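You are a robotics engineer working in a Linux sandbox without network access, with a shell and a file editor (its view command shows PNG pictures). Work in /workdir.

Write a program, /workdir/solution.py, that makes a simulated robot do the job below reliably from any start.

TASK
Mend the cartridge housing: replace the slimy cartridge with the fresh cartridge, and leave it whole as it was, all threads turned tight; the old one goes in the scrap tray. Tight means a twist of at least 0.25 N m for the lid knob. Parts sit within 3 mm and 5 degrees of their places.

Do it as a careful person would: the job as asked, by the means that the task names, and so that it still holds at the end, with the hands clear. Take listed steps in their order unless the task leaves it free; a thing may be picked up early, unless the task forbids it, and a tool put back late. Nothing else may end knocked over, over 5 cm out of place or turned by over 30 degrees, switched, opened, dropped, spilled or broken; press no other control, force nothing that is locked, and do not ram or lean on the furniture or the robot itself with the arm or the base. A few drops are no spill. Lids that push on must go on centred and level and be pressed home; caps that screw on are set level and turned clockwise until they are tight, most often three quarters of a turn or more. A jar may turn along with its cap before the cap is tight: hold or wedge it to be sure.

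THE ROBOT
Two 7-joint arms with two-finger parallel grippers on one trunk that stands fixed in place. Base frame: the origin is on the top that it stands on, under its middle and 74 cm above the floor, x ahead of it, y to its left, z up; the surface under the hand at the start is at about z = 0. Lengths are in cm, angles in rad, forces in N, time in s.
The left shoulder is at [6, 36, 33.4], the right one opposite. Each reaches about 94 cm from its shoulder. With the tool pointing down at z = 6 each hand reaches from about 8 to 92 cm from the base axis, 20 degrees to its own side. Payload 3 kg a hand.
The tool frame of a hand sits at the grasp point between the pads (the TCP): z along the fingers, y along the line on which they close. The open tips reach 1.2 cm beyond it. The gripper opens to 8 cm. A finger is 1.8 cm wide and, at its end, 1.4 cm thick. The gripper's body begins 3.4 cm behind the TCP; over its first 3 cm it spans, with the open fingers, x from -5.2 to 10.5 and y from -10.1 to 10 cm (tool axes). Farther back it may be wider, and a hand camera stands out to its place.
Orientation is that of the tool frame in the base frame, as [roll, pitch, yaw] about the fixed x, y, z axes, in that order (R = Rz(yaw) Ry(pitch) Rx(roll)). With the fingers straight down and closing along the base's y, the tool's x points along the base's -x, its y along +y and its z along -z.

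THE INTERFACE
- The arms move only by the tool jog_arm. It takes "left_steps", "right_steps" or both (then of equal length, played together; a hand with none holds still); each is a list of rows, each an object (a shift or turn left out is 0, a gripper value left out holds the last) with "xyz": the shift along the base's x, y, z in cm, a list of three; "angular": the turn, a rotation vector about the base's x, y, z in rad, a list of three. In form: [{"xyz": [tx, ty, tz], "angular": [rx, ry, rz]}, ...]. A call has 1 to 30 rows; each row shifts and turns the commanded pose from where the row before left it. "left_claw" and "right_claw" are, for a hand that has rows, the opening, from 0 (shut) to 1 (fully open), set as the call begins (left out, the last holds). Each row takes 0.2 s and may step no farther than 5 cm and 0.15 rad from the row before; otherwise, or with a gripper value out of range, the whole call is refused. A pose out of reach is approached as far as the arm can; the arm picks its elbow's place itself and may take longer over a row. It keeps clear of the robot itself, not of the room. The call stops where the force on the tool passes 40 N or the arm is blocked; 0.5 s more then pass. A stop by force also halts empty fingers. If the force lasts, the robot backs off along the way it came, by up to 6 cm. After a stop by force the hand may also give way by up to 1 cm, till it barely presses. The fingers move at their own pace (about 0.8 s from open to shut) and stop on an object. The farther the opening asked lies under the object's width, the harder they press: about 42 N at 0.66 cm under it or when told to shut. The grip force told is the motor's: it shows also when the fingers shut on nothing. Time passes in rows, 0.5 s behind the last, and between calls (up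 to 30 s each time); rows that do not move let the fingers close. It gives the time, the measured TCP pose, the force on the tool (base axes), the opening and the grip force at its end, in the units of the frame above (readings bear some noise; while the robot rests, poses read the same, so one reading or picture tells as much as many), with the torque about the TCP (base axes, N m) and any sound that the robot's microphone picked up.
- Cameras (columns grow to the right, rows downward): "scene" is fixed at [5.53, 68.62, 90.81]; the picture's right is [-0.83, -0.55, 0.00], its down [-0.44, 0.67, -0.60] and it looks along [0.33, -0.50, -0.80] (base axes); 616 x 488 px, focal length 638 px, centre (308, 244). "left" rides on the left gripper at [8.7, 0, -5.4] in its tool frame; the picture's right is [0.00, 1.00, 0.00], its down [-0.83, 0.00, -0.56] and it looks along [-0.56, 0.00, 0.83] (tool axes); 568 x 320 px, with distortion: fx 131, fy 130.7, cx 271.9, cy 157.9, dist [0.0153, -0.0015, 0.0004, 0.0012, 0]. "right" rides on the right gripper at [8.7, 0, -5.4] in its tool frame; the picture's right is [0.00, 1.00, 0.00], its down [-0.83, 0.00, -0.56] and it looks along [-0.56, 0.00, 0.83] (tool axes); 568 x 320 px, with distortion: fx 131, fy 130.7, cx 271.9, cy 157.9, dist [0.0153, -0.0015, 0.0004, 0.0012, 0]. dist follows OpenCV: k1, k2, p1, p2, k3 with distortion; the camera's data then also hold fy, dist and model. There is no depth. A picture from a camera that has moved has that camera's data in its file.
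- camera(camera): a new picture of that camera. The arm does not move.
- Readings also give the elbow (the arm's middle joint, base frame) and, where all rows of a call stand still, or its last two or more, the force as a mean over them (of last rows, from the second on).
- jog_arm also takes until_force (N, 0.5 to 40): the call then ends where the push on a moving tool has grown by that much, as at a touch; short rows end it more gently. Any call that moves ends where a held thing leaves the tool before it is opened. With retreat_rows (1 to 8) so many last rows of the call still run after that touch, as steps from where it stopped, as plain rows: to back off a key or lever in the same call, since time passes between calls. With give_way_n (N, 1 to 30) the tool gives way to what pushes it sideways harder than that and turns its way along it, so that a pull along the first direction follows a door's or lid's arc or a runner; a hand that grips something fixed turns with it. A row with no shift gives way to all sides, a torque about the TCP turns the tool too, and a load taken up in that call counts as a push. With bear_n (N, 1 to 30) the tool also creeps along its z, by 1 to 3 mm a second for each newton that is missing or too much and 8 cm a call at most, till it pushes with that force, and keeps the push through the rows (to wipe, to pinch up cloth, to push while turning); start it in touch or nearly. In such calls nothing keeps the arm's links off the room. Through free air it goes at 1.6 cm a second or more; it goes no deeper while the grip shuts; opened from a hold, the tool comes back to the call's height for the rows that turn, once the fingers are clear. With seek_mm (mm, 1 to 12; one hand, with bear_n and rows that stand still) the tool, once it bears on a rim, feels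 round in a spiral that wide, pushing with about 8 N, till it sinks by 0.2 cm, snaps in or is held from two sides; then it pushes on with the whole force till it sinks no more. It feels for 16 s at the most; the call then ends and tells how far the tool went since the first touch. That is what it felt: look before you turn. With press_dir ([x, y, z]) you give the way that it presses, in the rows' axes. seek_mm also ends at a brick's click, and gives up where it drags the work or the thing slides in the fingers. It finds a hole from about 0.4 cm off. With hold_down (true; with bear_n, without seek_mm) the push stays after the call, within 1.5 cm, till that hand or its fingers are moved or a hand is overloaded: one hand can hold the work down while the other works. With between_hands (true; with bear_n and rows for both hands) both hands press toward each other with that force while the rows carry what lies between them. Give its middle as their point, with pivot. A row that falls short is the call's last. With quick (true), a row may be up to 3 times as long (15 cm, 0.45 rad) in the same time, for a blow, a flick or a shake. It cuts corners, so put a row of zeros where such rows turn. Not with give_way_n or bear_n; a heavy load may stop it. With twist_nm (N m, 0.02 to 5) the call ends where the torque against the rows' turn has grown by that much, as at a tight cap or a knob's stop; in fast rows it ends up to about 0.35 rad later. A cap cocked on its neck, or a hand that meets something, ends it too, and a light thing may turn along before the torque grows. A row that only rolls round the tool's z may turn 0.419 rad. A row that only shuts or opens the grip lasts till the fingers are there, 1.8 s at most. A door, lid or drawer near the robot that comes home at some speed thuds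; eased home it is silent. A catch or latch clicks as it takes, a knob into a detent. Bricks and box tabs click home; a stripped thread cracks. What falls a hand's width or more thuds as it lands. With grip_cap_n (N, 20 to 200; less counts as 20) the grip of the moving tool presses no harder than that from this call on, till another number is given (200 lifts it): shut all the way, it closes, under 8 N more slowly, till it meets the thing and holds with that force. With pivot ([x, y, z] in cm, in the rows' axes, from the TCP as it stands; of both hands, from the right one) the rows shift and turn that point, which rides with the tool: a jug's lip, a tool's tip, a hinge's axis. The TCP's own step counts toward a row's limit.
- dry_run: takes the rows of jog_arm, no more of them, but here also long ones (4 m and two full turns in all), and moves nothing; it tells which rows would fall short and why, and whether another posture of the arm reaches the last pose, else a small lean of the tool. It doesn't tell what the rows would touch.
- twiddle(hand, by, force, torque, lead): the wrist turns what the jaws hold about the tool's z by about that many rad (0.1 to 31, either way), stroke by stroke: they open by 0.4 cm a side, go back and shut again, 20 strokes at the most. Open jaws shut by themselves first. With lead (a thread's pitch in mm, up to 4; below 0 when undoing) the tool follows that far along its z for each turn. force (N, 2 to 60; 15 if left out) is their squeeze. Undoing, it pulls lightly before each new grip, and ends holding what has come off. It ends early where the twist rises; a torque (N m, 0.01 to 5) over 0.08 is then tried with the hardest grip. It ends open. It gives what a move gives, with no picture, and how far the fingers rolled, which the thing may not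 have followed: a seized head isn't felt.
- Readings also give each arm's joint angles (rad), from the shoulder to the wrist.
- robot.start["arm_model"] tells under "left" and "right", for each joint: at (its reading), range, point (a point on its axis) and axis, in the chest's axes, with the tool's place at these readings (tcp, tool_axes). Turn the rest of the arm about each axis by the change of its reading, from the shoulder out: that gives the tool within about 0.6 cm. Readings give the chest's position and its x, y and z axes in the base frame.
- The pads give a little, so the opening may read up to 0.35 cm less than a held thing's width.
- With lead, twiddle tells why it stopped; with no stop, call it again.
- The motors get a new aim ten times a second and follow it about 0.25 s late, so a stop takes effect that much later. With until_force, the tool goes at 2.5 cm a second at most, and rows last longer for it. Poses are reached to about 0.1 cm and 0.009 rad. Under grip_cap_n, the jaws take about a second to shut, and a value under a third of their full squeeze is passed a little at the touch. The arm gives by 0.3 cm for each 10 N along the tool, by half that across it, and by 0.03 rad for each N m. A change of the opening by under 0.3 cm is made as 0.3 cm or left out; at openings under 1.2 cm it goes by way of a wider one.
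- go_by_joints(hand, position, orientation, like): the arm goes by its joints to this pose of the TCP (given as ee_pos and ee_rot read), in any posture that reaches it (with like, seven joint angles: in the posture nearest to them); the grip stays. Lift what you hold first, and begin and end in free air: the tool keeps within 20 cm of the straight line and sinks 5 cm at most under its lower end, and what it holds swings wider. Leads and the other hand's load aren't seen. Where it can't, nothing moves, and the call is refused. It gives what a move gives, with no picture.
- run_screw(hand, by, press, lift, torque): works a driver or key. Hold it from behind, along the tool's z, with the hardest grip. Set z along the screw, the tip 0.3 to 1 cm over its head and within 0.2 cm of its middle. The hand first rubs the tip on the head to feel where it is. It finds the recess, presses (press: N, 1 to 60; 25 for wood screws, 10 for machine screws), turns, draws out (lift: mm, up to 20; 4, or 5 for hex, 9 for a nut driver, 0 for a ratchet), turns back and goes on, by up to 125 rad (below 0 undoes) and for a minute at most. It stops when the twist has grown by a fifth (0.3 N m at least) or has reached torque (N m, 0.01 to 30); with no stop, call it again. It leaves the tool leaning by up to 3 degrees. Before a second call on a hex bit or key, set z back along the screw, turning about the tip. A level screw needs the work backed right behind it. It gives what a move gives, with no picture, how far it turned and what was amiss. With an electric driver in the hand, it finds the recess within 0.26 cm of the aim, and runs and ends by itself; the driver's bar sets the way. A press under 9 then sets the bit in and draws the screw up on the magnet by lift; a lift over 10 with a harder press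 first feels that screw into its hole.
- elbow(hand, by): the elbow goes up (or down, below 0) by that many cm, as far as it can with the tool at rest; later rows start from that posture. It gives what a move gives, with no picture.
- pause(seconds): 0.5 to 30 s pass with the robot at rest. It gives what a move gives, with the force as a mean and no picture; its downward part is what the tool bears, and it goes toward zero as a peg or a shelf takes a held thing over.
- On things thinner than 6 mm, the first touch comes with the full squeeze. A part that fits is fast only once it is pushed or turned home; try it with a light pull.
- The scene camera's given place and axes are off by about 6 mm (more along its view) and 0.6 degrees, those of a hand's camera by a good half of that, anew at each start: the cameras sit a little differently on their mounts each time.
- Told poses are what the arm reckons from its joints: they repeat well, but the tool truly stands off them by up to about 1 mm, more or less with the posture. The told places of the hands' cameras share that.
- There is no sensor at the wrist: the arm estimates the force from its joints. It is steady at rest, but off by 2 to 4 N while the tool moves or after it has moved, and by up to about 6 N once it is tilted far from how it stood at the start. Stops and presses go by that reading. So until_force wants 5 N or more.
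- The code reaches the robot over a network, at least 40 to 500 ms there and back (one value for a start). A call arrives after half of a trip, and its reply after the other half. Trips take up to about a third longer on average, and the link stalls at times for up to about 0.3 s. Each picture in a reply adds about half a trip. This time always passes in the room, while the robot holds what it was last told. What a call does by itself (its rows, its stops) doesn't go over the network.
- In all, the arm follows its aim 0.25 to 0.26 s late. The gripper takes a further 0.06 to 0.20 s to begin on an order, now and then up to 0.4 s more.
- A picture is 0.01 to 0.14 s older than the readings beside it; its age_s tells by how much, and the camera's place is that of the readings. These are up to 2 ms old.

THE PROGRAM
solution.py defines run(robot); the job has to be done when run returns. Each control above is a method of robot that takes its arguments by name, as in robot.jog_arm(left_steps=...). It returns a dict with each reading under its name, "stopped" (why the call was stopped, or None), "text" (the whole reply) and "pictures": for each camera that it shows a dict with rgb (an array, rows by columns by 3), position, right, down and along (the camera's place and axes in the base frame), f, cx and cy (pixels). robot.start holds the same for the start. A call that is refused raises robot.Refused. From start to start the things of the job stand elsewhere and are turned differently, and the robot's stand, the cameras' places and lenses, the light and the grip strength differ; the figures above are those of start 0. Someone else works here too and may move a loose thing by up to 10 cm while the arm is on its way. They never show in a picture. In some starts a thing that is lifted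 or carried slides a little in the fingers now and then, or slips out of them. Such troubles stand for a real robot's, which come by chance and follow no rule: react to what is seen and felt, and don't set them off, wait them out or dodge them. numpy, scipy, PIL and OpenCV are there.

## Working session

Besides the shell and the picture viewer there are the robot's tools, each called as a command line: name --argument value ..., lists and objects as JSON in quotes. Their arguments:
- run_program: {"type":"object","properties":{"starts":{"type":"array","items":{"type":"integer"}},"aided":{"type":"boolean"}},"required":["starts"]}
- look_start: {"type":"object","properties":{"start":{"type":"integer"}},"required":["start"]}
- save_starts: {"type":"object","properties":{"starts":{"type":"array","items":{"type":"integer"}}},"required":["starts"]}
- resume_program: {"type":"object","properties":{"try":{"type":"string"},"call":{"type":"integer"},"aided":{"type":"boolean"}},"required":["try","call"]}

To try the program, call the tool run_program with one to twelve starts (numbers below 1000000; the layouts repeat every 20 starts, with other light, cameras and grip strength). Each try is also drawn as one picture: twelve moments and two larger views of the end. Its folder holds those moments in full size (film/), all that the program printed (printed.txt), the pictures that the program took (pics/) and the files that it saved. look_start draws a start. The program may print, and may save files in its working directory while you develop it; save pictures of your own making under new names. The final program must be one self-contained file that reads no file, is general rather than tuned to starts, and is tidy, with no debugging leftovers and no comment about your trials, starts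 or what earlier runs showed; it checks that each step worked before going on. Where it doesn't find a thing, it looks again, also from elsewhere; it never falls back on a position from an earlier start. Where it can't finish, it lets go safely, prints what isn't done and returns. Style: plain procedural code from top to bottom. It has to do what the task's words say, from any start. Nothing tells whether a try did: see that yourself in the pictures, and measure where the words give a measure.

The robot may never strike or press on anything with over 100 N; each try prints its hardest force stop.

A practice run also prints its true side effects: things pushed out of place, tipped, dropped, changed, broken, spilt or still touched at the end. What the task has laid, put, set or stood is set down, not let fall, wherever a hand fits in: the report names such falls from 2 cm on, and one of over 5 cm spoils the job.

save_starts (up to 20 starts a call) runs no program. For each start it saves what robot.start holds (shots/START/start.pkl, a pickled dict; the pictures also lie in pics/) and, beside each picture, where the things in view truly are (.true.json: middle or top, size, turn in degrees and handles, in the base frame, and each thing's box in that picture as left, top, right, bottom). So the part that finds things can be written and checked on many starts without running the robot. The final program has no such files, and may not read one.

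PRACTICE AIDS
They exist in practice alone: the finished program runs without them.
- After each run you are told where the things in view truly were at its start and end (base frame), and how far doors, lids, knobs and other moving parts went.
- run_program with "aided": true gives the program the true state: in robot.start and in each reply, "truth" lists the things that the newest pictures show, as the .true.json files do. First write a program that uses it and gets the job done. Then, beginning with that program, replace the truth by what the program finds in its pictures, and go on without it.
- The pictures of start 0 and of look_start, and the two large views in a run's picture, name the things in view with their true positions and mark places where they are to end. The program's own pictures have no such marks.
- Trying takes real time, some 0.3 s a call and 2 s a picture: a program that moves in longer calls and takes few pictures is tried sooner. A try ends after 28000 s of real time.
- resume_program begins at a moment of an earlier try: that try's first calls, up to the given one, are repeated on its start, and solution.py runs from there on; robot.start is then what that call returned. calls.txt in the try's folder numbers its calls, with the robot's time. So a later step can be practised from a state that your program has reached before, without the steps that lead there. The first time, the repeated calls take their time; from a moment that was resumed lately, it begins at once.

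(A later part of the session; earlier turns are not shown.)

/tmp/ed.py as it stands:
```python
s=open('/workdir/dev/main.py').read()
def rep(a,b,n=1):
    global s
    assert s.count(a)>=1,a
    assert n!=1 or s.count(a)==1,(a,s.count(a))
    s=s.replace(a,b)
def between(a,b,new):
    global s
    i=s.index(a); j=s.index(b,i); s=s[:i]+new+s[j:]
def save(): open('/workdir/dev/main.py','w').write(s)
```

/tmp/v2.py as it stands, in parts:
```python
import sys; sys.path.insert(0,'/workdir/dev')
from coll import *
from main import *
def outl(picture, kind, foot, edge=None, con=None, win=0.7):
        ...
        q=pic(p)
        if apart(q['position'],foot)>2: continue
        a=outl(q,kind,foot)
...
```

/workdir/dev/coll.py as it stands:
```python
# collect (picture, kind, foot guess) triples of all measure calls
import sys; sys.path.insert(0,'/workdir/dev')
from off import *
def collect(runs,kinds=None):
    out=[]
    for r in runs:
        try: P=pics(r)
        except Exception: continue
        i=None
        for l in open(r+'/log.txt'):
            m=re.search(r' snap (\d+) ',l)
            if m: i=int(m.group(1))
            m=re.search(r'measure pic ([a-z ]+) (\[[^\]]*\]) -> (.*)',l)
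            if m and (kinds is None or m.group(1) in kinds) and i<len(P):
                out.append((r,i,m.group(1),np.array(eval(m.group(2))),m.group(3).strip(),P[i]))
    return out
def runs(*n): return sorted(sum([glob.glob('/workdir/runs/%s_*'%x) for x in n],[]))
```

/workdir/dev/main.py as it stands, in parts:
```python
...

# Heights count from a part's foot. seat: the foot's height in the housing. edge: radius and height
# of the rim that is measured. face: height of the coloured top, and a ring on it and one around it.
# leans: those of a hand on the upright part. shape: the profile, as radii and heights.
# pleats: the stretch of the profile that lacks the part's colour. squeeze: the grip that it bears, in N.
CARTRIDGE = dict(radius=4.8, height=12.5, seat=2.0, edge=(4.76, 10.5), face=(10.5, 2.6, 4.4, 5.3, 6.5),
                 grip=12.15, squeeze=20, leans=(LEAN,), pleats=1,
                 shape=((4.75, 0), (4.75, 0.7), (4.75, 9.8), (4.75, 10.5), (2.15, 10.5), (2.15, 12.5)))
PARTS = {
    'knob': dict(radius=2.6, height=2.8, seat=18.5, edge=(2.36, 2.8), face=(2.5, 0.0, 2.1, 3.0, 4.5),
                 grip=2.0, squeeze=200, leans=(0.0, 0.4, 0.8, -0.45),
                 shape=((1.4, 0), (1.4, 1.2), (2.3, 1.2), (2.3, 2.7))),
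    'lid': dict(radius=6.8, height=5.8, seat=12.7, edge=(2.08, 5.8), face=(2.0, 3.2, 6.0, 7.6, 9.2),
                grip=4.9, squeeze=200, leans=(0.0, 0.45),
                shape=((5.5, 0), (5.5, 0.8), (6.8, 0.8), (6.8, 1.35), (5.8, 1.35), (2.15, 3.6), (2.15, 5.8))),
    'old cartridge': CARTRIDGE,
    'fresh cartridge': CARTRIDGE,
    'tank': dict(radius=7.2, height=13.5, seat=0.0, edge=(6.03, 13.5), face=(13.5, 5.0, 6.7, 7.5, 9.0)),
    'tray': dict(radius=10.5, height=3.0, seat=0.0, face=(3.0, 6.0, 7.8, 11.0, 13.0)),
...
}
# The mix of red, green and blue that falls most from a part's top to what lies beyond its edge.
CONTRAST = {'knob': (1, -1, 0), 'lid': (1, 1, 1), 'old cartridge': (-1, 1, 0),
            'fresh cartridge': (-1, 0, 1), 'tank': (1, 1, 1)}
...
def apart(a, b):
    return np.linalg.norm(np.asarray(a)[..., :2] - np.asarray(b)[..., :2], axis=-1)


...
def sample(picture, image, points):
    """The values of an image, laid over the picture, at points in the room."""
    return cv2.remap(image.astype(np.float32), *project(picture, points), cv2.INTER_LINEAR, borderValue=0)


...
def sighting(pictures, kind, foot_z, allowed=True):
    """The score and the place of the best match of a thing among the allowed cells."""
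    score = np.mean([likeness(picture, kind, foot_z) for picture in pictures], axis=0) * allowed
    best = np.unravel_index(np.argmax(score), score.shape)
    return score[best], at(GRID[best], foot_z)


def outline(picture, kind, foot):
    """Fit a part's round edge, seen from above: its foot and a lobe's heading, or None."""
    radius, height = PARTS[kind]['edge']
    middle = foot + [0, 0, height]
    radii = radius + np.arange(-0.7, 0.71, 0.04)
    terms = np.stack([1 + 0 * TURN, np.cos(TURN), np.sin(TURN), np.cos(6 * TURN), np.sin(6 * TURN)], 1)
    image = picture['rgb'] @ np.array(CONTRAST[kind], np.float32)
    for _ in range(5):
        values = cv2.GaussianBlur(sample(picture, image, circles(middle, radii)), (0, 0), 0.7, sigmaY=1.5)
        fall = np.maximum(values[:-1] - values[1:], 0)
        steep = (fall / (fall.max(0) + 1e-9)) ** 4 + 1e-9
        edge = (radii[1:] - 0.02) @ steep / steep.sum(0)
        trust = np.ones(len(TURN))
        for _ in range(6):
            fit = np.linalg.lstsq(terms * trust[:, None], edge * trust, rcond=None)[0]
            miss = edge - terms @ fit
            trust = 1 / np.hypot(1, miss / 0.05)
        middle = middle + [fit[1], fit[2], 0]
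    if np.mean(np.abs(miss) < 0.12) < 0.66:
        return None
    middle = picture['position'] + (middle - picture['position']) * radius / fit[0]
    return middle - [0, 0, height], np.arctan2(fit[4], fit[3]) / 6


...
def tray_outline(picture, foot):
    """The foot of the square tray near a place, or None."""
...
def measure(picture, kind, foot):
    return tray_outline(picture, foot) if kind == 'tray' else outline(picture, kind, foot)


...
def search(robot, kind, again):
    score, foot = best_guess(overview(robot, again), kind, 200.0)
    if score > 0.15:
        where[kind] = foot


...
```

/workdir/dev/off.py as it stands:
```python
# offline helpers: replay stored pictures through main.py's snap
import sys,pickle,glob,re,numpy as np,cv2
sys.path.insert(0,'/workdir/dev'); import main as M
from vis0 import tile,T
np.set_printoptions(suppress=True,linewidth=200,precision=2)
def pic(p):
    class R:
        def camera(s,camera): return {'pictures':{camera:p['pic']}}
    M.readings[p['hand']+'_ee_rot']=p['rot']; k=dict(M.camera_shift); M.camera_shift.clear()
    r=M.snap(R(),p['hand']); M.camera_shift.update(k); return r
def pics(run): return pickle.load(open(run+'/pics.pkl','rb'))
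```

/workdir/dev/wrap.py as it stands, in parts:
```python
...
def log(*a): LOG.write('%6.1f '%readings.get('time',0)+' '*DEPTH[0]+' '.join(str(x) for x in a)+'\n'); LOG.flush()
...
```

```bash
cd /workdir; cat > /tmp/e3.py <<'EOF'
exec(open('/tmp/ed.py').read())
rep("""# Heights count from a part's foot. seat: the foot's height in the housing. edge: radius and height
# of the rim that is measured. face: height of the coloured top, and a ring on it and one around it.
# leans: those of a hand on the upright part. shape: the profile, as radii and heights.
# pleats: the stretch of the profile that lacks the part's colour. squeeze: the grip that it bears, in N.
CARTRIDGE = dict(radius=4.8, height=12.5, seat=2.0, edge=(4.76, 10.5), face=(10.5, 2.6, 4.4, 5.3, 6.5),
""","""# Heights count from a part's foot. seat: the foot's height in the housing. face: the height of the
# coloured top, a ring on it and one around it. grip: the height of the fingers on it. squeeze: the
# grip that it bears, in N. leans: those of a hand on the upright part. shape: the profile, as radii
# and heights. pleats: the stretch of the profile that lacks the part's colour.
CARTRIDGE = dict(radius=4.8, height=12.5, seat=2.0, face=(10.5, 2.6, 4.4, 5.3, 6.5),
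""")
rep(" edge=(2.36, 2.8),","");rep(" edge=(2.08, 5.8),","");rep(" edge=(6.03, 13.5),","")
between("# The mix of red, green and blue","CELL = ",'''# The round edges by which a part is measured, the surest first: radius, height, and the mix of
# red, green and blue that falls most from inside the edge to outside.
EDGES = {
    'knob': [(2.36, 2.8, (1, -1, 0))],
    'lid': [(2.08, 5.8, (1, 1, 1)), (6.75, 1.35, (-1, -1, -1))],
    'old cartridge': [(4.76, 10.5, (-1, 1, 0))],
    'fresh cartridge': [(4.76, 10.5, (-1, 0, 1))],
    'tank': [(6.87, 13.5, (1, 0, -1)), (6.03, 13.5, (1, 1, 1))],
}

''')
rep('''def outline(picture, kind, foot):
    """Fit a part's round edge, seen from above: its foot and a lobe's heading, or None."""
    radius, height = PARTS[kind]['edge']
''','''def outline(picture, foot, radius, height, mix):
    """Fit a part's round edge, seen from above: its foot and a lobe's heading, or None."""
''')
rep("""    image = picture['rgb'] @ np.array(CONTRAST[kind], np.float32)
""","""    image = cv2.GaussianBlur(picture['rgb'] @ np.array(mix, np.float32), (0, 0), 0.1 * radius)
""")
rep("""    return tray_outline(picture, foot) if kind == 'tray' else outline(picture, kind, foot)
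""","""    if kind == 'tray':
        return tray_outline(picture, foot)
    return next(filter(None, (outline(picture, foot, *edge) for edge in EDGES[kind])), None)
""")
save()
EOF
cp dev/main.py dev/main_v5.py; python3 /tmp/e3.py
sed -i 's/^from main import \*/from main_v5 import */' /tmp/v2.py
cat > /tmp/v8.py <<'EOF'
import sys; sys.path.insert(0,'/workdir/dev'); sys.path.insert(0,'/tmp')
from v2 import *
C=collect(runs('030','032','034','038','039'),('fresh cartridge','old cartridge'))
ims=[]; seen={}
for r,i,kind,foot,txt,p in C:
    q=pic(p)
    if apart(q['position'],foot)>2: continue
    up=[t for t in p['truth'] or [] if 'centre' in t and t['name'].endswith(kind.replace('old','slimy'))]
    if up and up[0].get('tilt')>6: continue
    a=outl(q,kind,foot)
    if a[0]>0.87 or (r,kind,foot[2]) in seen: continue
    seen[r,kind,foot[2]]=1
    g=np.stack(np.meshgrid(np.linspace(9,-9,300),np.linspace(9,-9,300),indexing='ij'),-1)+foot[:2]
    o=np.clip(M.sample(q,q['rgb'],np.dstack([g,np.full(g.shape[:2],foot[2]+10.5)]))*150,0,255).astype(np.uint8)[...,::-1].copy()
    radii=np.linspace(3,6.5,150); TT=np.arange(300)*np.pi/150
    c=a[3]+np.multiply.outer(radii,np.stack([np.cos(TT),np.sin(TT),0*TT],-1))
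    u=np.clip(M.sample(q,q['rgb'],c)*150,0,255).astype(np.uint8)[...,::-1].copy()
    cv2.putText(o,'%s %d %.2f'%(r[-12:],i,a[0]),(4,14),0,0.5,(0,255,255),1)
    print(r,i,foot,q['position'],a,txt,up and (up[0]['centre'],up[0]['tilt']))
    ims.append(np.vstack([o,u]))
ims=(ims+[ims[0]*0]*8)[:8]
cv2.imwrite('/tmp/a.png',np.vstack([np.hstack(ims[:4]),np.hstack(ims[4:8])]))
EOF
python3 /tmp/v8.py
```

```text
/workdir/runs/030_start2 22 [35.  0.  2.] [35.04  0.16 36.  ] (np.float64(0.7777777777777778), np.float64(0.04754612297573102), np.float64(4.672065641229221), array([35.05, -0.02, 12.5 ])) ([35.05, -0.03, 1.56],-0.21) ([35.0, 0.0, 8.3], 0)
/workdir/runs/030_start2 31 [55.5  -9.25  0.  ] [55.07 -9.33 29.44] (np.float64(0.6666666666666666), np.float64(0.05086384509360942), np.float64(4.573686873627996), array([55.38, -9.33, 10.5 ])) ([55.39, -9.33, -0.77],-0.01) ([55.3, -9.3, 6.3], 0)
/workdir/runs/034_start8 43 [27.5 62.   0. ] [27.2  61.88 29.53] (np.float64(0.4166666666666667), np.float64(0.15606979632406892), np.float64(4.752063610858212), array([27.38, 62.25, 10.5 ])) None ([27.5, 67.6, 6.3], 0)
/workdir/runs/038_start104 14 [30.25  4.75  2.  ] [30.19  4.7  36.  ] (np.float64(0.8333333333333334), np.float64(0.037839930833720725), np.float64(4.785289283352146), array([29.98,  4.86, 12.5 ])) ([29.98, 4.86, 2.12],-0.12) []
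/workdir/runs/039_start113 13 [35.25  5.    2.  ] [35.47  4.75 35.89] (np.float64(0.8472222222222222), np.float64(0.04187823929752543), np.float64(4.823060310389136), array([34.98,  4.99, 12.5 ])) ([34.99, 4.98, 2.31],-0.31) []
/workdir/runs/039_start122 14 [35.25  0.    2.  ] [34.98 -0.12 36.07] (np.float64(0.8472222222222222), np.float64(0.044193688216936255), np.float64(4.799169450675122), array([34.99, -0.04, 12.5 ])) ([34.99, -0.04, 2.19],-0.36) []
```

View /tmp/a.png

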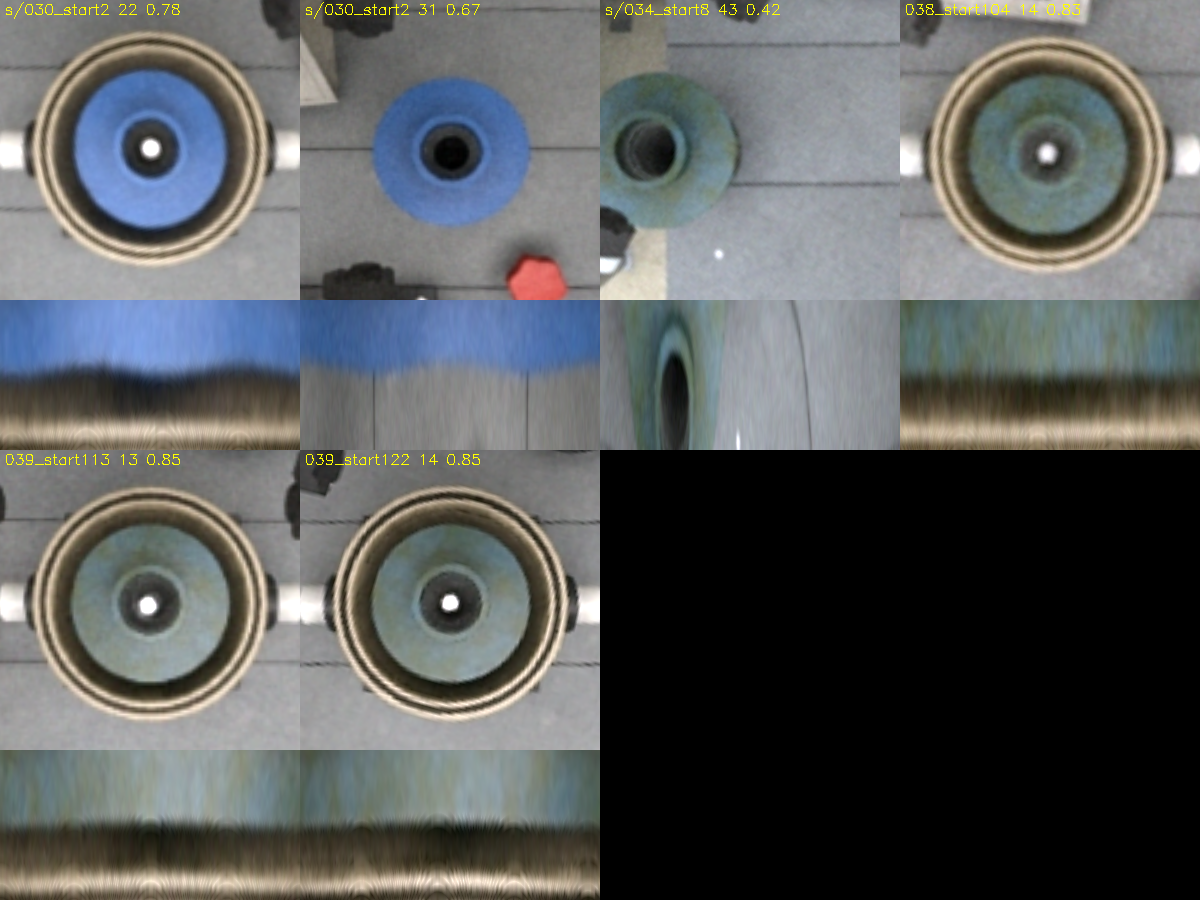

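```bash
cd /workdir; cat > /tmp/v10.py <<'EOF'
import sys; sys.path.insert(0,'/workdir/dev'); sys.path.insert(0,'/tmp')
from v2 import *
C=collect(runs('030','032','034','038','039'),('old cartridge',))
Q=[]
for r,i,kind,foot,txt,p in C:
    q=pic(p)
    if apart(q['position'],foot)>2 or txt=='None': continue
    q['rgb']=cv2.GaussianBlur(q['rgb'],(0,0),0.48)
    Q.append((r,i,foot,q))
for mix in ((-1,1,0),(-1,1,0.3),(-1,1,1),(-1,1.3,0),(-1,0.5,0.5)):
    res={}
    for r,i,foot,q in Q:
        a=outl(q,'old cartridge',foot,None,mix)
        z=q['position'][2]+(a[3][2]-q['position'][2])*4.76/a[2]-10.5-foot[2]
        res.setdefault((foot[2]>0,q['position'][2]>33),[]).append((a[0],z))
    for k,v in res.items(): print(mix,k,len(v),np.percentile(v,[0,5,50,95,100],axis=0).T.round(2).tolist())
EOF
python3 /tmp/v10.py
cat > /tmp/v11.py <<'EOF'
import re,glob,numpy as np
res={}
for f in sorted(glob.glob('/workdir/runs/03[289]_*/log.txt')):
    for l in open(f):
        m=re.search(r'best_guess \(([a-z,]+)\) ([a-z ]+) ([0-9.]+) -> \(([-0-9.]+),',l)
        if m: res.setdefault((m.group(2),m.group(1)),[]).append((float(m.group(4)),f.split('/')[-2]))
for k,v in sorted(res.items()): print(k,len(v),np.percentile([x[0] for x in v],[0,5,25,50]).round(2),sorted(v)[:7])
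EOF
python3 /tmp/v11.py
```

```text
(-1, 1, 0) (np.True_, np.True_) 61 [[0.85, 0.89, 0.99, 1.0, 1.0], [-0.1, -0.03, 0.19, 0.32, 0.54]]
(-1, 1, 0) (np.False_, np.False_) 62 [[0.94, 1.0, 1.0, 1.0, 1.0], [-0.24, -0.07, 0.3, 1.72, 1.75]]
(-1, 1, 0.3) (np.True_, np.True_) 61 [[0.97, 1.0, 1.0, 1.0, 1.0], [-0.25, -0.21, -0.02, 0.1, 0.12]]
(-1, 1, 0.3) (np.False_, np.False_) 62 [[0.67, 0.81, 1.0, 1.0, 1.0], [-0.52, -0.4, 0.31, 1.53, 1.58]]
(-1, 1, 1) (np.True_, np.True_) 61 [[1.0, 1.0, 1.0, 1.0, 1.0], [-0.28, -0.23, -0.05, 0.04, 0.07]]
(-1, 1, 1) (np.False_, np.False_) 62 [[0.47, 0.61, 0.97, 1.0, 1.0], [-1.0, -0.6, 0.34, 1.41, 1.52]]
(-1, 1.3, 0) (np.True_, np.True_) 61 [[1.0, 1.0, 1.0, 1.0, 1.0], [-0.26, -0.22, -0.03, 0.07, 0.1]]
(-1, 1.3, 0) (np.False_, np.False_) 62 [[0.75, 0.85, 1.0, 1.0, 1.0], [-0.51, -0.31, 0.28, 1.5, 1.55]]
(-1, 0.5, 0.5) (np.True_, np.True_) 61 [[0.83, 0.89, 0.96, 0.99, 1.0], [-0.11, -0.02, 0.21, 0.44, 0.63]]
(-1, 0.5, 0.5) (np.False_, np.False_) 62 [[0.86, 0.88, 1.0, 1.0, 1.0], [-0.22, -0.11, 0.35, 1.7, 1.74]]
('fresh cartridge', 'pic') 83 [0.68 1.   1.   1.  ] [(0.68, '032_start9'), (0.98, '032_start2'), (1.0, '032_start10'), (1.0, '032_start10'), (1.0, '032_start12'), (1.0, '032_start12'), (1.0, '032_start14')]
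('knob', 'pic') 353 [0.   0.99 1.   1.  ] [(0.0, '032_start18'), (0.0, '032_start6'), (0.0, '039_start122'), (0.22, '032_start16'), (0.75, '039_start115'), (0.8, '032_start6'), (0.8, '032_start6')]
('knob', 'pic,pic') 4 [0.89 0.89 0.89 0.91] [(0.89, '032_start18'), (0.89, '039_start122'), (0.93, '032_start6'), (1.0, '032_start16')]
('lid', 'pic') 200 [0.86 0.96 0.99 1.  ] [(0.86, '032_start16'), (0.87, '032_start16'), (0.93, '032_start5'), (0.93, '032_start9'), (0.93, '039_start117'), (0.94, '032_start16'), (0.94, '032_start5')]
('old cartridge', 'pic') 72 [0.91 0.96 0.98 0.99] [(0.91, '039_start113'), (0.91, '039_start113'), (0.95, '032_start16'), (0.95, '032_start2'), (0.96, '032_start16'), (0.96, '039_start115'), (0.97, '038_start100')]
('tank', 'pic') 194 [0.81 0.93 0.96 0.98] [(0.81, '038_start103'), (0.89, '032_start16'), (0.89, '038_start108'), (0.92, '032_start14'), (0.92, '038_start108'), (0.92, '039_start115'), (0.92, '039_start115')]
('tray', 'pic') 84 [0.59 0.62 0.69 0.86] [(0.59, '039_start113'), (0.6, '032_start16'), (0.6, '039_start114'), (0.61, '038_start108'), (0.62, '032_start2'), (0.63, '039_start115'), (0.64, '038_start103')]
```

```bash
cd /workdir; sed -i "s/'old cartridge': \[(4.76, 10.5, (-1, 1, 0))\]/'old cartridge': [(4.76, 10.5, (-1, 1.15, 0))]/" dev/main.py; cat > dev/vstress.py <<'EOF'
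import sys; sys.path.insert(0,'/workdir/dev')
from coll import *
rng=np.random.default_rng(1)
C=[c for c in collect(runs(*sys.argv[1].split(','))) if c[4]!='None' or c[2]=='tank']
C=[c for c in C if M.apart(c[5]['pic']['position'],c[3])<1.5]
sel={}
for c in C: sel.setdefault((c[0],c[2],c[3][2]>0,c[5]['hand']),c)
C=list(sel.values()); print(len(C))
def spoil(p,mode):
    p=dict(p); p['pic']=dict(p['pic']); x=p['pic']['rgb'].astype(np.float32)
    if mode=='blur': x=cv2.GaussianBlur(x,(0,0),1.0)
    if mode=='noise': x=x+rng.normal(0,5,x.shape)
    if mode=='dark': x=x*0.6+rng.normal(0,2,x.shape)
    if mode=='bright': x=x*1.35
    if mode=='cast': x=x*rng.uniform(0.88,1.12,3)
    if mode=='pale': m=x.mean(2,keepdims=True); x=m+(x-m)*0.8
    if mode=='vivid': m=x.mean(2,keepdims=True); x=m+(x-m)*1.25
    if mode=='flat': x=255*(x/255)**0.8
    if mode=='steep': x=255*(x/255)**1.25
    p['pic']['rgb']=np.clip(x,0,255).round().astype(np.uint8); return p
ref={}
for mode in ('none','blur','noise','dark','bright','cast','pale','vivid','flat','steep'):
    res={}
    for n,(r,i,kind,foot,txt,p) in enumerate(C):
        q=pic(spoil(p,mode)); s,f=M.sighting([q],kind,foot[2],M.apart(M.GRID,foot)<6); m=M.measure(q,kind,f)
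        if mode=='none': ref[n]=m
        ok=m is not None and ref[n] is not None
        res.setdefault((kind,bool(foot[2]>0)),[]).append((s,m is None,M.apart(m[0],ref[n][0]) if ok else 0,abs(m[0][2]-ref[n][0][2]) if ok else 0))
    print(mode,' | '.join('%s%s s%.2f n%d xy%.2f z%.2f'%(k[0][:5],'^'*k[1],np.min(v,0)[0],np.sum(v,0)[1],np.max(v,0)[2],np.max(v,0)[3]) for k,v in sorted(res.items())))
EOF
time python3 dev/vstress.py 032,038,039
```

```text
391
none fresh s1.00 n0 xy0.00 z0.00 | fresh^ s1.00 n0 xy0.00 z0.00 | knob s0.81 n0 xy0.00 z0.00 | knob^ s1.00 n0 xy0.00 z0.00 | lid s0.93 n0 xy0.00 z0.00 | lid^ s0.98 n0 xy0.00 z0.00 | old c s0.91 n0 xy0.00 z0.00 | old c^ s0.91 n0 xy0.00 z0.00 | tank s0.81 n0 xy0.00 z0.00 | tray s0.81 n0 xy0.00 z0.00
blur fresh s1.00 n0 xy0.00 z0.01 | fresh^ s1.00 n0 xy0.01 z0.03 | knob s0.81 n0 xy0.03 z0.55 | knob^ s1.00 n0 xy0.00 z0.02 | lid s0.92 n0 xy0.08 z0.33 | lid^ s0.98 n0 xy0.03 z0.23 | old c s0.92 n0 xy0.01 z0.05 | old c^ s0.94 n0 xy0.01 z0.05 | tank s0.80 n0 xy0.03 z0.13 | tray s0.89 n0 xy0.09 z0.00
noise fresh s1.00 n0 xy0.02 z0.05 | fresh^ s1.00 n0 xy0.02 z0.06 | knob s0.82 n1 xy0.02 z0.07 | knob^ s0.98 n0 xy0.02 z0.06 | lid s0.52 n0 xy0.04 z0.22 | lid^ s0.59 n0 xy0.02 z0.10 | old c s0.83 n0 xy0.04 z0.11 | old c^ s0.86 n1 xy0.08 z0.19 | tank s0.69 n0 xy0.14 z0.16 | tray s0.82 n0 xy0.13 z0.00
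dark fresh s1.00 n0 xy0.01 z0.04 | fresh^ s1.00 n0 xy0.02 z0.04 | knob s0.80 n1 xy0.02 z0.06 | knob^ s1.00 n0 xy0.01 z0.05 | lid s0.68 n0 xy0.02 z0.06 | lid^ s0.76 n0 xy0.01 z0.17 | old c s0.86 n0 xy0.02 z0.08 | old c^ s0.90 n0 xy0.06 z0.12 | tank s0.76 n0 xy0.07 z0.12 | tray s0.80 n0 xy0.13 z0.00
bright fresh s1.00 n0 xy0.00 z0.00 | fresh^ s1.00 n0 xy0.00 z0.01 | knob s0.81 n0 xy0.01 z0.03 | knob^ s1.00 n0 xy0.00 z0.00 | lid s0.93 n0 xy0.00 z0.02 | lid^ s0.97 n0 xy0.00 z0.01 | old c s0.91 n0 xy0.00 z0.01 | old c^ s0.92 n0 xy0.00 z0.01 | tank s0.82 n0 xy0.01 z0.06 | tray s0.81 n0 xy0.03 z0.00
cast fresh s1.00 n0 xy0.01 z0.01 | fresh^ s1.00 n0 xy0.00 z0.03 | knob s0.81 n0 xy0.00 z0.03 | knob^ s1.00 n0 xy0.00 z0.02 | lid s0.93 n0 xy0.00 z0.02 | lid^ s0.96 n0 xy0.01 z0.02 | old c s0.90 n0 xy0.00 z0.01 | old c^ s0.90 n0 xy0.01 z0.06 | tank s0.81 n0 xy0.02 z0.02 | tray s0.81 n0 xy0.03 z0.00
pale fresh s1.00 n0 xy0.00 z0.01 | fresh^ s1.00 n0 xy0.00 z0.01 | knob s0.76 n0 xy0.01 z0.05 | knob^ s1.00 n0 xy0.00 z0.01 | lid s0.93 n0 xy0.00 z0.03 | lid^ s0.98 n0 xy0.00 z0.01 | old c s0.74 n0 xy0.00 z0.02 | old c^ s0.63 n0 xy0.01 z0.11 | tank s0.70 n0 xy0.01 z0.04 | tray s0.90 n0 xy0.12 z0.00
vivid fresh s1.00 n0 xy0.00 z0.00 | fresh^ s1.00 n0 xy0.00 z0.00 | knob s0.84 n0 xy0.00 z0.01 | knob^ s1.00 n0 xy0.00 z0.00 | lid s0.84 n0 xy0.00 z0.01 | lid^ s0.92 n0 xy0.00 z0.01 | old c s0.94 n0 xy0.00 z0.02 | old c^ s0.96 n0 xy0.01 z0.07 | tank s0.77 n0 xy0.01 z0.02 | tray s0.57 n0 xy0.18 z0.00
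flat fresh s1.00 n0 xy0.01 z0.03 | fresh^ s1.00 n0 xy0.02 z0.22 | knob s0.76 n0 xy0.01 z0.11 | knob^ s1.00 n0 xy0.01 z0.15 | lid s0.70 n0 xy0.01 z0.06 | lid^ s0.85 n0 xy0.01 z0.05 | old c s0.75 n0 xy0.01 z0.02 | old c^ s0.70 n0 xy0.01 z0.10 | tank s0.74 n0 xy0.09 z0.52 | tray s0.91 n0 xy0.12 z0.00
steep fresh s1.00 n0 xy0.01 z0.03 | fresh^ s1.00 n0 xy0.01 z0.20 | knob s0.84 n0 xy0.01 z0.14 | knob^ s1.00 n0 xy0.01 z0.18 | lid s0.80 n1 xy0.01 z0.09 | lid^ s0.87 n0 xy0.00 z0.06 | old c s0.94 n0 xy0.02 z0.03 | old c^ s0.86 n0 xy0.01 z0.14 | tank s0.70 n0 xy0.05 z0.14 | tray s0.46 n0 xy0.18 z0.00
real	2m32.981s
user	2m34.586s
sys	0m1.209s
```

```bash
cd /workdir; sed -i "s/'old cartridge': \[(4.76, 10.5, (-1, 1.15, 0))\]/'old cartridge': [(4.76, 10.5, (-1, 1.15, 0)), (4.75, 10.5, (-1, 1, 1))]/" dev/main.py; cat > /tmp/v12.py <<'EOF'
import sys; sys.path.insert(0,'/workdir/dev')
from coll import *
from scipy.spatial.transform import Rotation
out=[]
for r in runs('032','038','039'):
    P=pics(r); L=open(r+'/log.txt').read().split('> calibrate')[1:]
    for seg in L:
        hand=seg.split()[0]
        ids=[int(x) for x in re.findall(r' snap (\d+) ',seg)[:3]]
        kind,foot=re.search(r'measure pic ([a-z ]+) (\[[^\]]*\])',seg).groups(); foot=np.array(eval(foot))
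        terms=[];seen=[]
        for i in ids:
            m=M.measure(pic(P[i]),kind,foot)
            terms.append(np.hstack([np.eye(3,2),-Rotation.from_euler('xyz',P[i]['rot']).as_matrix()])); seen.append(m[0]-[0,0,M.PARTS[kind]['seat']])
        fit,miss=np.linalg.lstsq(np.vstack(terms),np.hstack(seen),rcond=None)[:2]
        out.append((r[-12:],hand,kind,np.sqrt(miss[0]),M.apart(fit[:2],np.round(fit[:2]/5)*5)))
for h in ('left','right'):
    v=[o for o in out if o[1]==h]; print(h,len(v),np.percentile([o[3:] for o in v],[0,50,90,100],axis=0).T)
print([o for o in out if o[0].endswith('118')])
EOF
python3 /tmp/v12.py; cat dev/main.py dev/wrap.py > solution.py; python3 -c "import solution"
```

```text
left 36 [[0.01 0.03 0.05 0.1 ]
 [0.   0.05 0.1  0.13]]
right 36 [[0.01 0.03 0.05 0.08]
 [0.03 0.1  0.15 0.17]]
[('039_start118', 'right', 'knob', np.float64(0.08067091267665477), np.float64(0.15788164672642463)), ('039_start118', 'left', 'tank', np.float64(0.04574515627970204), np.float64(0.021170658236221086))]
```

run_program --starts '[118,123,124,125,126,127,128,129,130,132,133,134]'

```text
start 118: the program ran to its end; ended at 666 s after 212 calls; force stops 0; side effects: none; picture: runs/040_start118/film.png
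truly, at the start (base frame, cm): fresh cartridge middle [24.0, -28.6, 6.3], turned -33.0 degrees; housing lid middle [25.0, -5.0, 15.6], turned -90.0 degrees; lid knob middle [25.0, -5.0, 19.9], turned -90.0 degrees; scrap top [29.2, 21.5, 0.4], turned -85.0 degrees; leaflet middle [54.1, 24.1, 13.3], turned -79.0 degrees
truly, at the end (base frame, cm): housing lid middle [25.0, -5.2, 15.6], turned -88.0 degrees; lid knob middle [25.0, -5.1, 19.9], turned -173.0 degrees; slimy cartridge middle [29.5, 21.5, 6.7], turned -105.0 degrees; scrap top [29.2, 21.5, 0.4], turned -85.0 degrees
t297 set_down old cartridge failed, holds False, at [24.99, -5.07, 33.75], 0.1 from the housing
Done: the fresh cartridge is in, the knob is tight and the old cartridge is in the tray.
end t666

start 123: the program ran to its end; ended at 390 s after 175 calls; force stops 0; side effects: none; picture: runs/040_start123/film.png
truly, at the start (base frame, cm): fresh cartridge middle [28.9, -19.4, 6.3], turned -129.0 degrees; housing lid middle [25.0, 5.0, 15.6], turned -90.0 degrees; lid knob middle [25.0, 5.0, 19.9], turned -90.0 degrees; scrap top [24.9, 33.4, 0.4], turned -105.0 degrees; leaflet middle [48.6, 28.9, 13.3], turned -90.0 degrees
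truly, at the end (base frame, cm): fresh cartridge middle [28.9, -19.4, 6.3], turned -129.0 degrees; housing lid middle [45.5, -25.6, 2.9], turned -90.0 degrees; lid knob middle [40.0, -11.2, 1.4], turned 4.0 degrees; slimy cartridge middle [24.9, 33.3, 6.7], turned -150.0 degrees; scrap top [24.9, 33.4, 0.4], turned -105.0 degrees
Stopped: the tank does not stand upright. Not done: put the fresh cartridge in, put the lid on, turn the knob tight.
end t390

start 124: the program ran to its end; ended at 683 s after 186 calls; force stops 0; side effects: none; picture: runs/040_start124/film.png
truly, at the start (base frame, cm): fresh cartridge middle [13.4, -12.9, 6.3], turned 24.0 degrees; housing lid middle [30.0, 5.0, 15.6], turned -90.0 degrees; lid knob middle [30.0, 5.0, 19.9], turned -90.0 degrees; scrap top [29.7, 32.2, 0.4], turned -66.0 degrees; leaflet middle [53.7, 21.5, 13.3], turned -96.0 degrees; housing tank middle [30.0, 5.0, 9.9], turned -90.0 degrees
truly, at the end (base frame, cm): housing lid middle [29.9, 4.8, 15.6], turned -92.0 degrees; lid knob middle [30.0, 4.8, 19.9], turned -179.0 degrees; slimy cartridge middle [29.8, 32.4, 6.7], turned -120.0 degrees; scrap top [29.7, 32.2, 0.4], turned -66.0 degrees
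Done: the fresh cartridge is in, the knob is tight and the old cartridge is in the tray.
end t683

start 125: the program ran to its end; ended at 633 s after 193 calls; force stops 0; side effects: none; picture: runs/040_start125/film.png
truly, at the start (base frame, cm): fresh cartridge middle [34.5, -33.0, 6.3], turned -110.0 degrees; housing lid middle [25.0, -10.0, 15.6], turned -90.0 degrees; lid knob middle [25.0, -10.0, 19.9], turned -90.0 degrees; scrap top [25.0, 19.9, 0.4], turned -92.0 degrees; leaflet middle [52.4, 25.3, 13.3], turned -101.0 degrees
truly, at the end (base frame, cm): housing lid middle [25.0, -10.0, 15.6], turned -90.0 degrees; lid knob middle [25.0, -10.0, 19.9], turned -138.0 degrees; slimy cartridge middle [25.0, 19.7, 6.7], turned -120.0 degrees; scrap top [25.0, 19.9, 0.4], turned -92.0 degrees
Done: the fresh cartridge is in, the knob is tight and the old cartridge is in the tray.
end t633

start 126: the program ran to its end; ended at 630 s after 186 calls; force stops 0; side effects: none; picture: runs/040_start126/film.png
truly, at the start (base frame, cm): fresh cartridge middle [17.5, -16.7, 6.3], turned -44.0 degrees; housing lid middle [25.0, 5.0, 15.6], turned -90.0 degrees; lid knob middle [25.0, 5.0, 19.9], turned -90.0 degrees; scrap top [34.0, 32.1, 0.4], turned -103.0 degrees; leaflet middle [56.5, 34.2, 13.3], turned -88.0 degrees; scrap tray middle [34.0, 32.1, 1.5], turned -103.0 degrees
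truly, at the end (base frame, cm): housing lid middle [25.0, 4.8, 15.6], turned -89.0 degrees; lid knob middle [25.0, 4.9, 19.9], turned -5.0 degrees; slimy cartridge middle [34.3, 32.1, 6.7], turned -150.0 degrees; scrap top [34.0, 32.1, 0.4], turned -103.0 degrees
Done: the fresh cartridge is in, the knob is tight and the old cartridge is in the tray.
end t630

start 127: the program ran to its end; ended at 603 s after 189 calls; force stops 0; side effects: none; picture: runs/040_start127/film.png
truly, at the start (base frame, cm): fresh cartridge middle [33.3, -26.4, 6.3], turned -5.0 degrees; housing lid middle [35.0, -5.0, 15.6], turned -90.0 degrees; lid knob middle [35.0, -5.0, 19.9], turned -90.0 degrees; scrap top [30.5, 22.1, 0.4], turned -82.0 degrees; leaflet middle [65.6, 21.1, 13.3], turned -96.0 degrees
truly, at the end (base frame, cm): fresh cartridge middle [34.9, -5.1, 8.3], turned -4.0 degrees; housing lid middle [34.9, -5.1, 15.6], turned -89.0 degrees; lid knob middle [35.0, -5.0, 19.9], turned -143.0 degrees; slimy cartridge middle [30.7, 22.3, 6.7], turned -90.0 degrees; scrap top [30.5, 22.1, 0.4], turned -82.0 degrees
Done: the fresh cartridge is in, the knob is tight and the old cartridge is in the tray.
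end t603

start 128: the program ran to its end; ended at 661 s after 189 calls; force stops 0; side effects: none; picture: runs/040_start128/film.png
truly, at the start (base frame, cm): fresh cartridge middle [17.7, -20.6, 6.3], turned -121.0 degrees; housing lid middle [30.0, 5.0, 15.6], turned -90.0 degrees; lid knob middle [30.0, 5.0, 19.9], turned -90.0 degrees; scrap top [26.0, 32.4, 0.4], turned -92.0 degrees; leaflet middle [49.8, 42.6, 13.3], turned -94.0 degrees
truly, at the end (base frame, cm): housing lid middle [30.0, 4.9, 15.6], turned -89.0 degrees; lid knob middle [30.0, 4.9, 19.9], turned -135.0 degrees; slimy cartridge middle [26.2, 32.3, 6.7], turned -120.0 degrees; scrap top [26.0, 32.4, 0.4], turned -92.0 degrees
Done: the fresh cartridge is in, the knob is tight and the old cartridge is in the tray.
end t661

start 129: the program ran to its end; ended at 611 s after 191 calls; force stops 0; side effects: none; picture: runs/040_start129/film.png
truly, at the start (base frame, cm): fresh cartridge middle [24.5, -37.9, 6.3], turned 1.0 degrees; housing lid middle [25.0, -10.0, 15.6], turned -90.0 degrees; lid knob middle [25.0, -10.0, 19.9], turned -90.0 degrees; scrap top [20.0, 11.5, 0.4], turned -95.0 degrees; leaflet middle [45.7, 22.6, 13.3], turned -87.0 degrees
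truly, at the end (base frame, cm): housing lid middle [24.9, -10.0, 15.6], turned -91.0 degrees; lid knob middle [25.0, -10.0, 19.9], turned 176.0 degrees; slimy cartridge middle [20.1, 11.5, 6.7], turned -90.0 degrees; scrap top [20.0, 11.5, 0.4], turned -95.0 degrees
Done: the fresh cartridge is in, the knob is tight and the old cartridge is in the tray.
end t611

start 130: the program ran to its end; ended at 767 s after 236 calls; force stops 1, the hardest at 40 N; side effects: none; picture: runs/040_start130/film.png
truly, at the start (base frame, cm): fresh cartridge middle [38.6, -23.7, 6.3], turned 85.0 degrees; housing lid middle [25.0, -5.0, 15.6], turned -90.0 degrees; lid knob middle [25.0, -5.0, 19.9], turned -90.0 degrees; scrap top [24.7, 22.2, 0.4], turned -112.0 degrees; leaflet middle [47.9, 34.0, 13.3], turned -89.0 degrees
truly, at the end (base frame, cm): housing lid middle [24.9, -5.1, 15.6], turned -96.0 degrees; lid knob middle [25.0, -5.1, 19.9], turned -129.0 degrees; slimy cartridge middle [25.0, 22.2, 6.7], turned -120.0 degrees; scrap top [24.7, 22.2, 0.4], turned -112.0 degrees
t263 set_down lid failed, holds False, at [43.81, -40.54, 21.64], 40.3 from the housing
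t434 set_down lid failed, holds False, at [43.12, -40.0, 15.95], 39.4 from the housing
t476 set_down lid failed, holds False, at [42.36, -39.43, 14.16], 38.6 from the housing
Done: the fresh cartridge is in, the knob is tight and the old cartridge is in the tray.
end t767

start 132: the program ran to its end; ended at 595 s after 186 calls; force stops 0; side effects: none; picture: runs/040_start132/film.png
truly, at the start (base frame, cm): fresh cartridge middle [12.7, -21.2, 6.3], turned -110.0 degrees; housing lid middle [30.0, -5.0, 15.6], turned -90.0 degrees; lid knob middle [30.0, -5.0, 19.9], turned -90.0 degrees; scrap top [26.7, 21.2, 0.4], turned -116.0 degrees; leaflet middle [59.1, 18.6, 13.3], turned -90.0 degrees
truly, at the end (base frame, cm): fresh cartridge middle [29.9, -4.9, 8.3], turned -111.0 degrees; housing lid middle [29.9, -5.0, 15.6], turned -91.0 degrees; lid knob middle [30.0, -5.0, 19.9], turned -136.0 degrees; slimy cartridge middle [26.7, 21.1, 6.7], turned -90.0 degrees; scrap top [26.7, 21.1, 0.4], turned -116.0 degrees
Done: the fresh cartridge is in, the knob is tight and the old cartridge is in the tray.
end t595

start 133: the program ran to its end; ended at 668 s after 193 calls; force stops 0; side effects: none; picture: runs/040_start133/film.png
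truly, at the start (base frame, cm): fresh cartridge middle [34.5, -23.4, 6.3], turned 20.0 degrees; housing lid middle [35.0, 5.0, 15.6], turned -90.0 degrees; lid knob middle [35.0, 5.0, 19.9], turned -90.0 degrees; scrap top [36.6, 29.5, 0.4], turned -85.0 degrees; leaflet middle [57.2, 44.1, 13.3], turned -93.0 degrees; scrap tray middle [36.6, 29.5, 1.5], turned -85.0 degrees; housing tank middle [35.0, 5.0, 9.9], turned -90.0 degrees
truly, at the end (base frame, cm): housing lid middle [34.9, 4.9, 15.6], turned -90.0 degrees; lid knob middle [35.0, 5.0, 19.9], turned 48.0 degrees; slimy cartridge middle [36.7, 29.5, 6.7], turned 180.0 degrees; scrap top [36.6, 29.5, 0.4], turned -85.0 degrees
Done: the fresh cartridge is in, the knob is tight and the old cartridge is in the tray.
end t668

start 134: the program ran to its end; ended at 702 s after 224 calls; force stops 0; side effects: none; picture: runs/040_start134/film.png
truly, at the start (base frame, cm): fresh cartridge middle [19.3, -27.0, 6.3], turned -59.0 degrees; housing lid middle [30.0, -5.0, 15.6], turned -90.0 degrees; lid knob middle [30.0, -5.0, 19.9], turned -90.0 degrees; scrap top [26.7, 19.6, 0.4], turned -110.0 degrees; leaflet middle [60.3, 19.3, 13.3], turned -83.0 degrees
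truly, at the end (base frame, cm): fresh cartridge middle [30.0, -5.1, 8.3], turned -59.0 degrees; housing lid middle [29.9, -4.9, 15.6], turned -75.0 degrees; lid knob middle [30.0, -5.0, 19.9], turned -147.0 degrees; slimy cartridge middle [26.9, 19.5, 6.7], turned -90.0 degrees; scrap top [26.7, 19.6, 0.4], turned -110.0 degrees
t351 set_down fresh cartridge failed, holds False, at [19.32, -26.97, 21.26], 24.4 from the housing
t432 set_down lid failed, holds False, at [55.7, -16.39, 20.53], 28.1 from the housing
Done: the fresh cartridge is in, the knob is tight and the old cartridge is in the tray.
end t702
```

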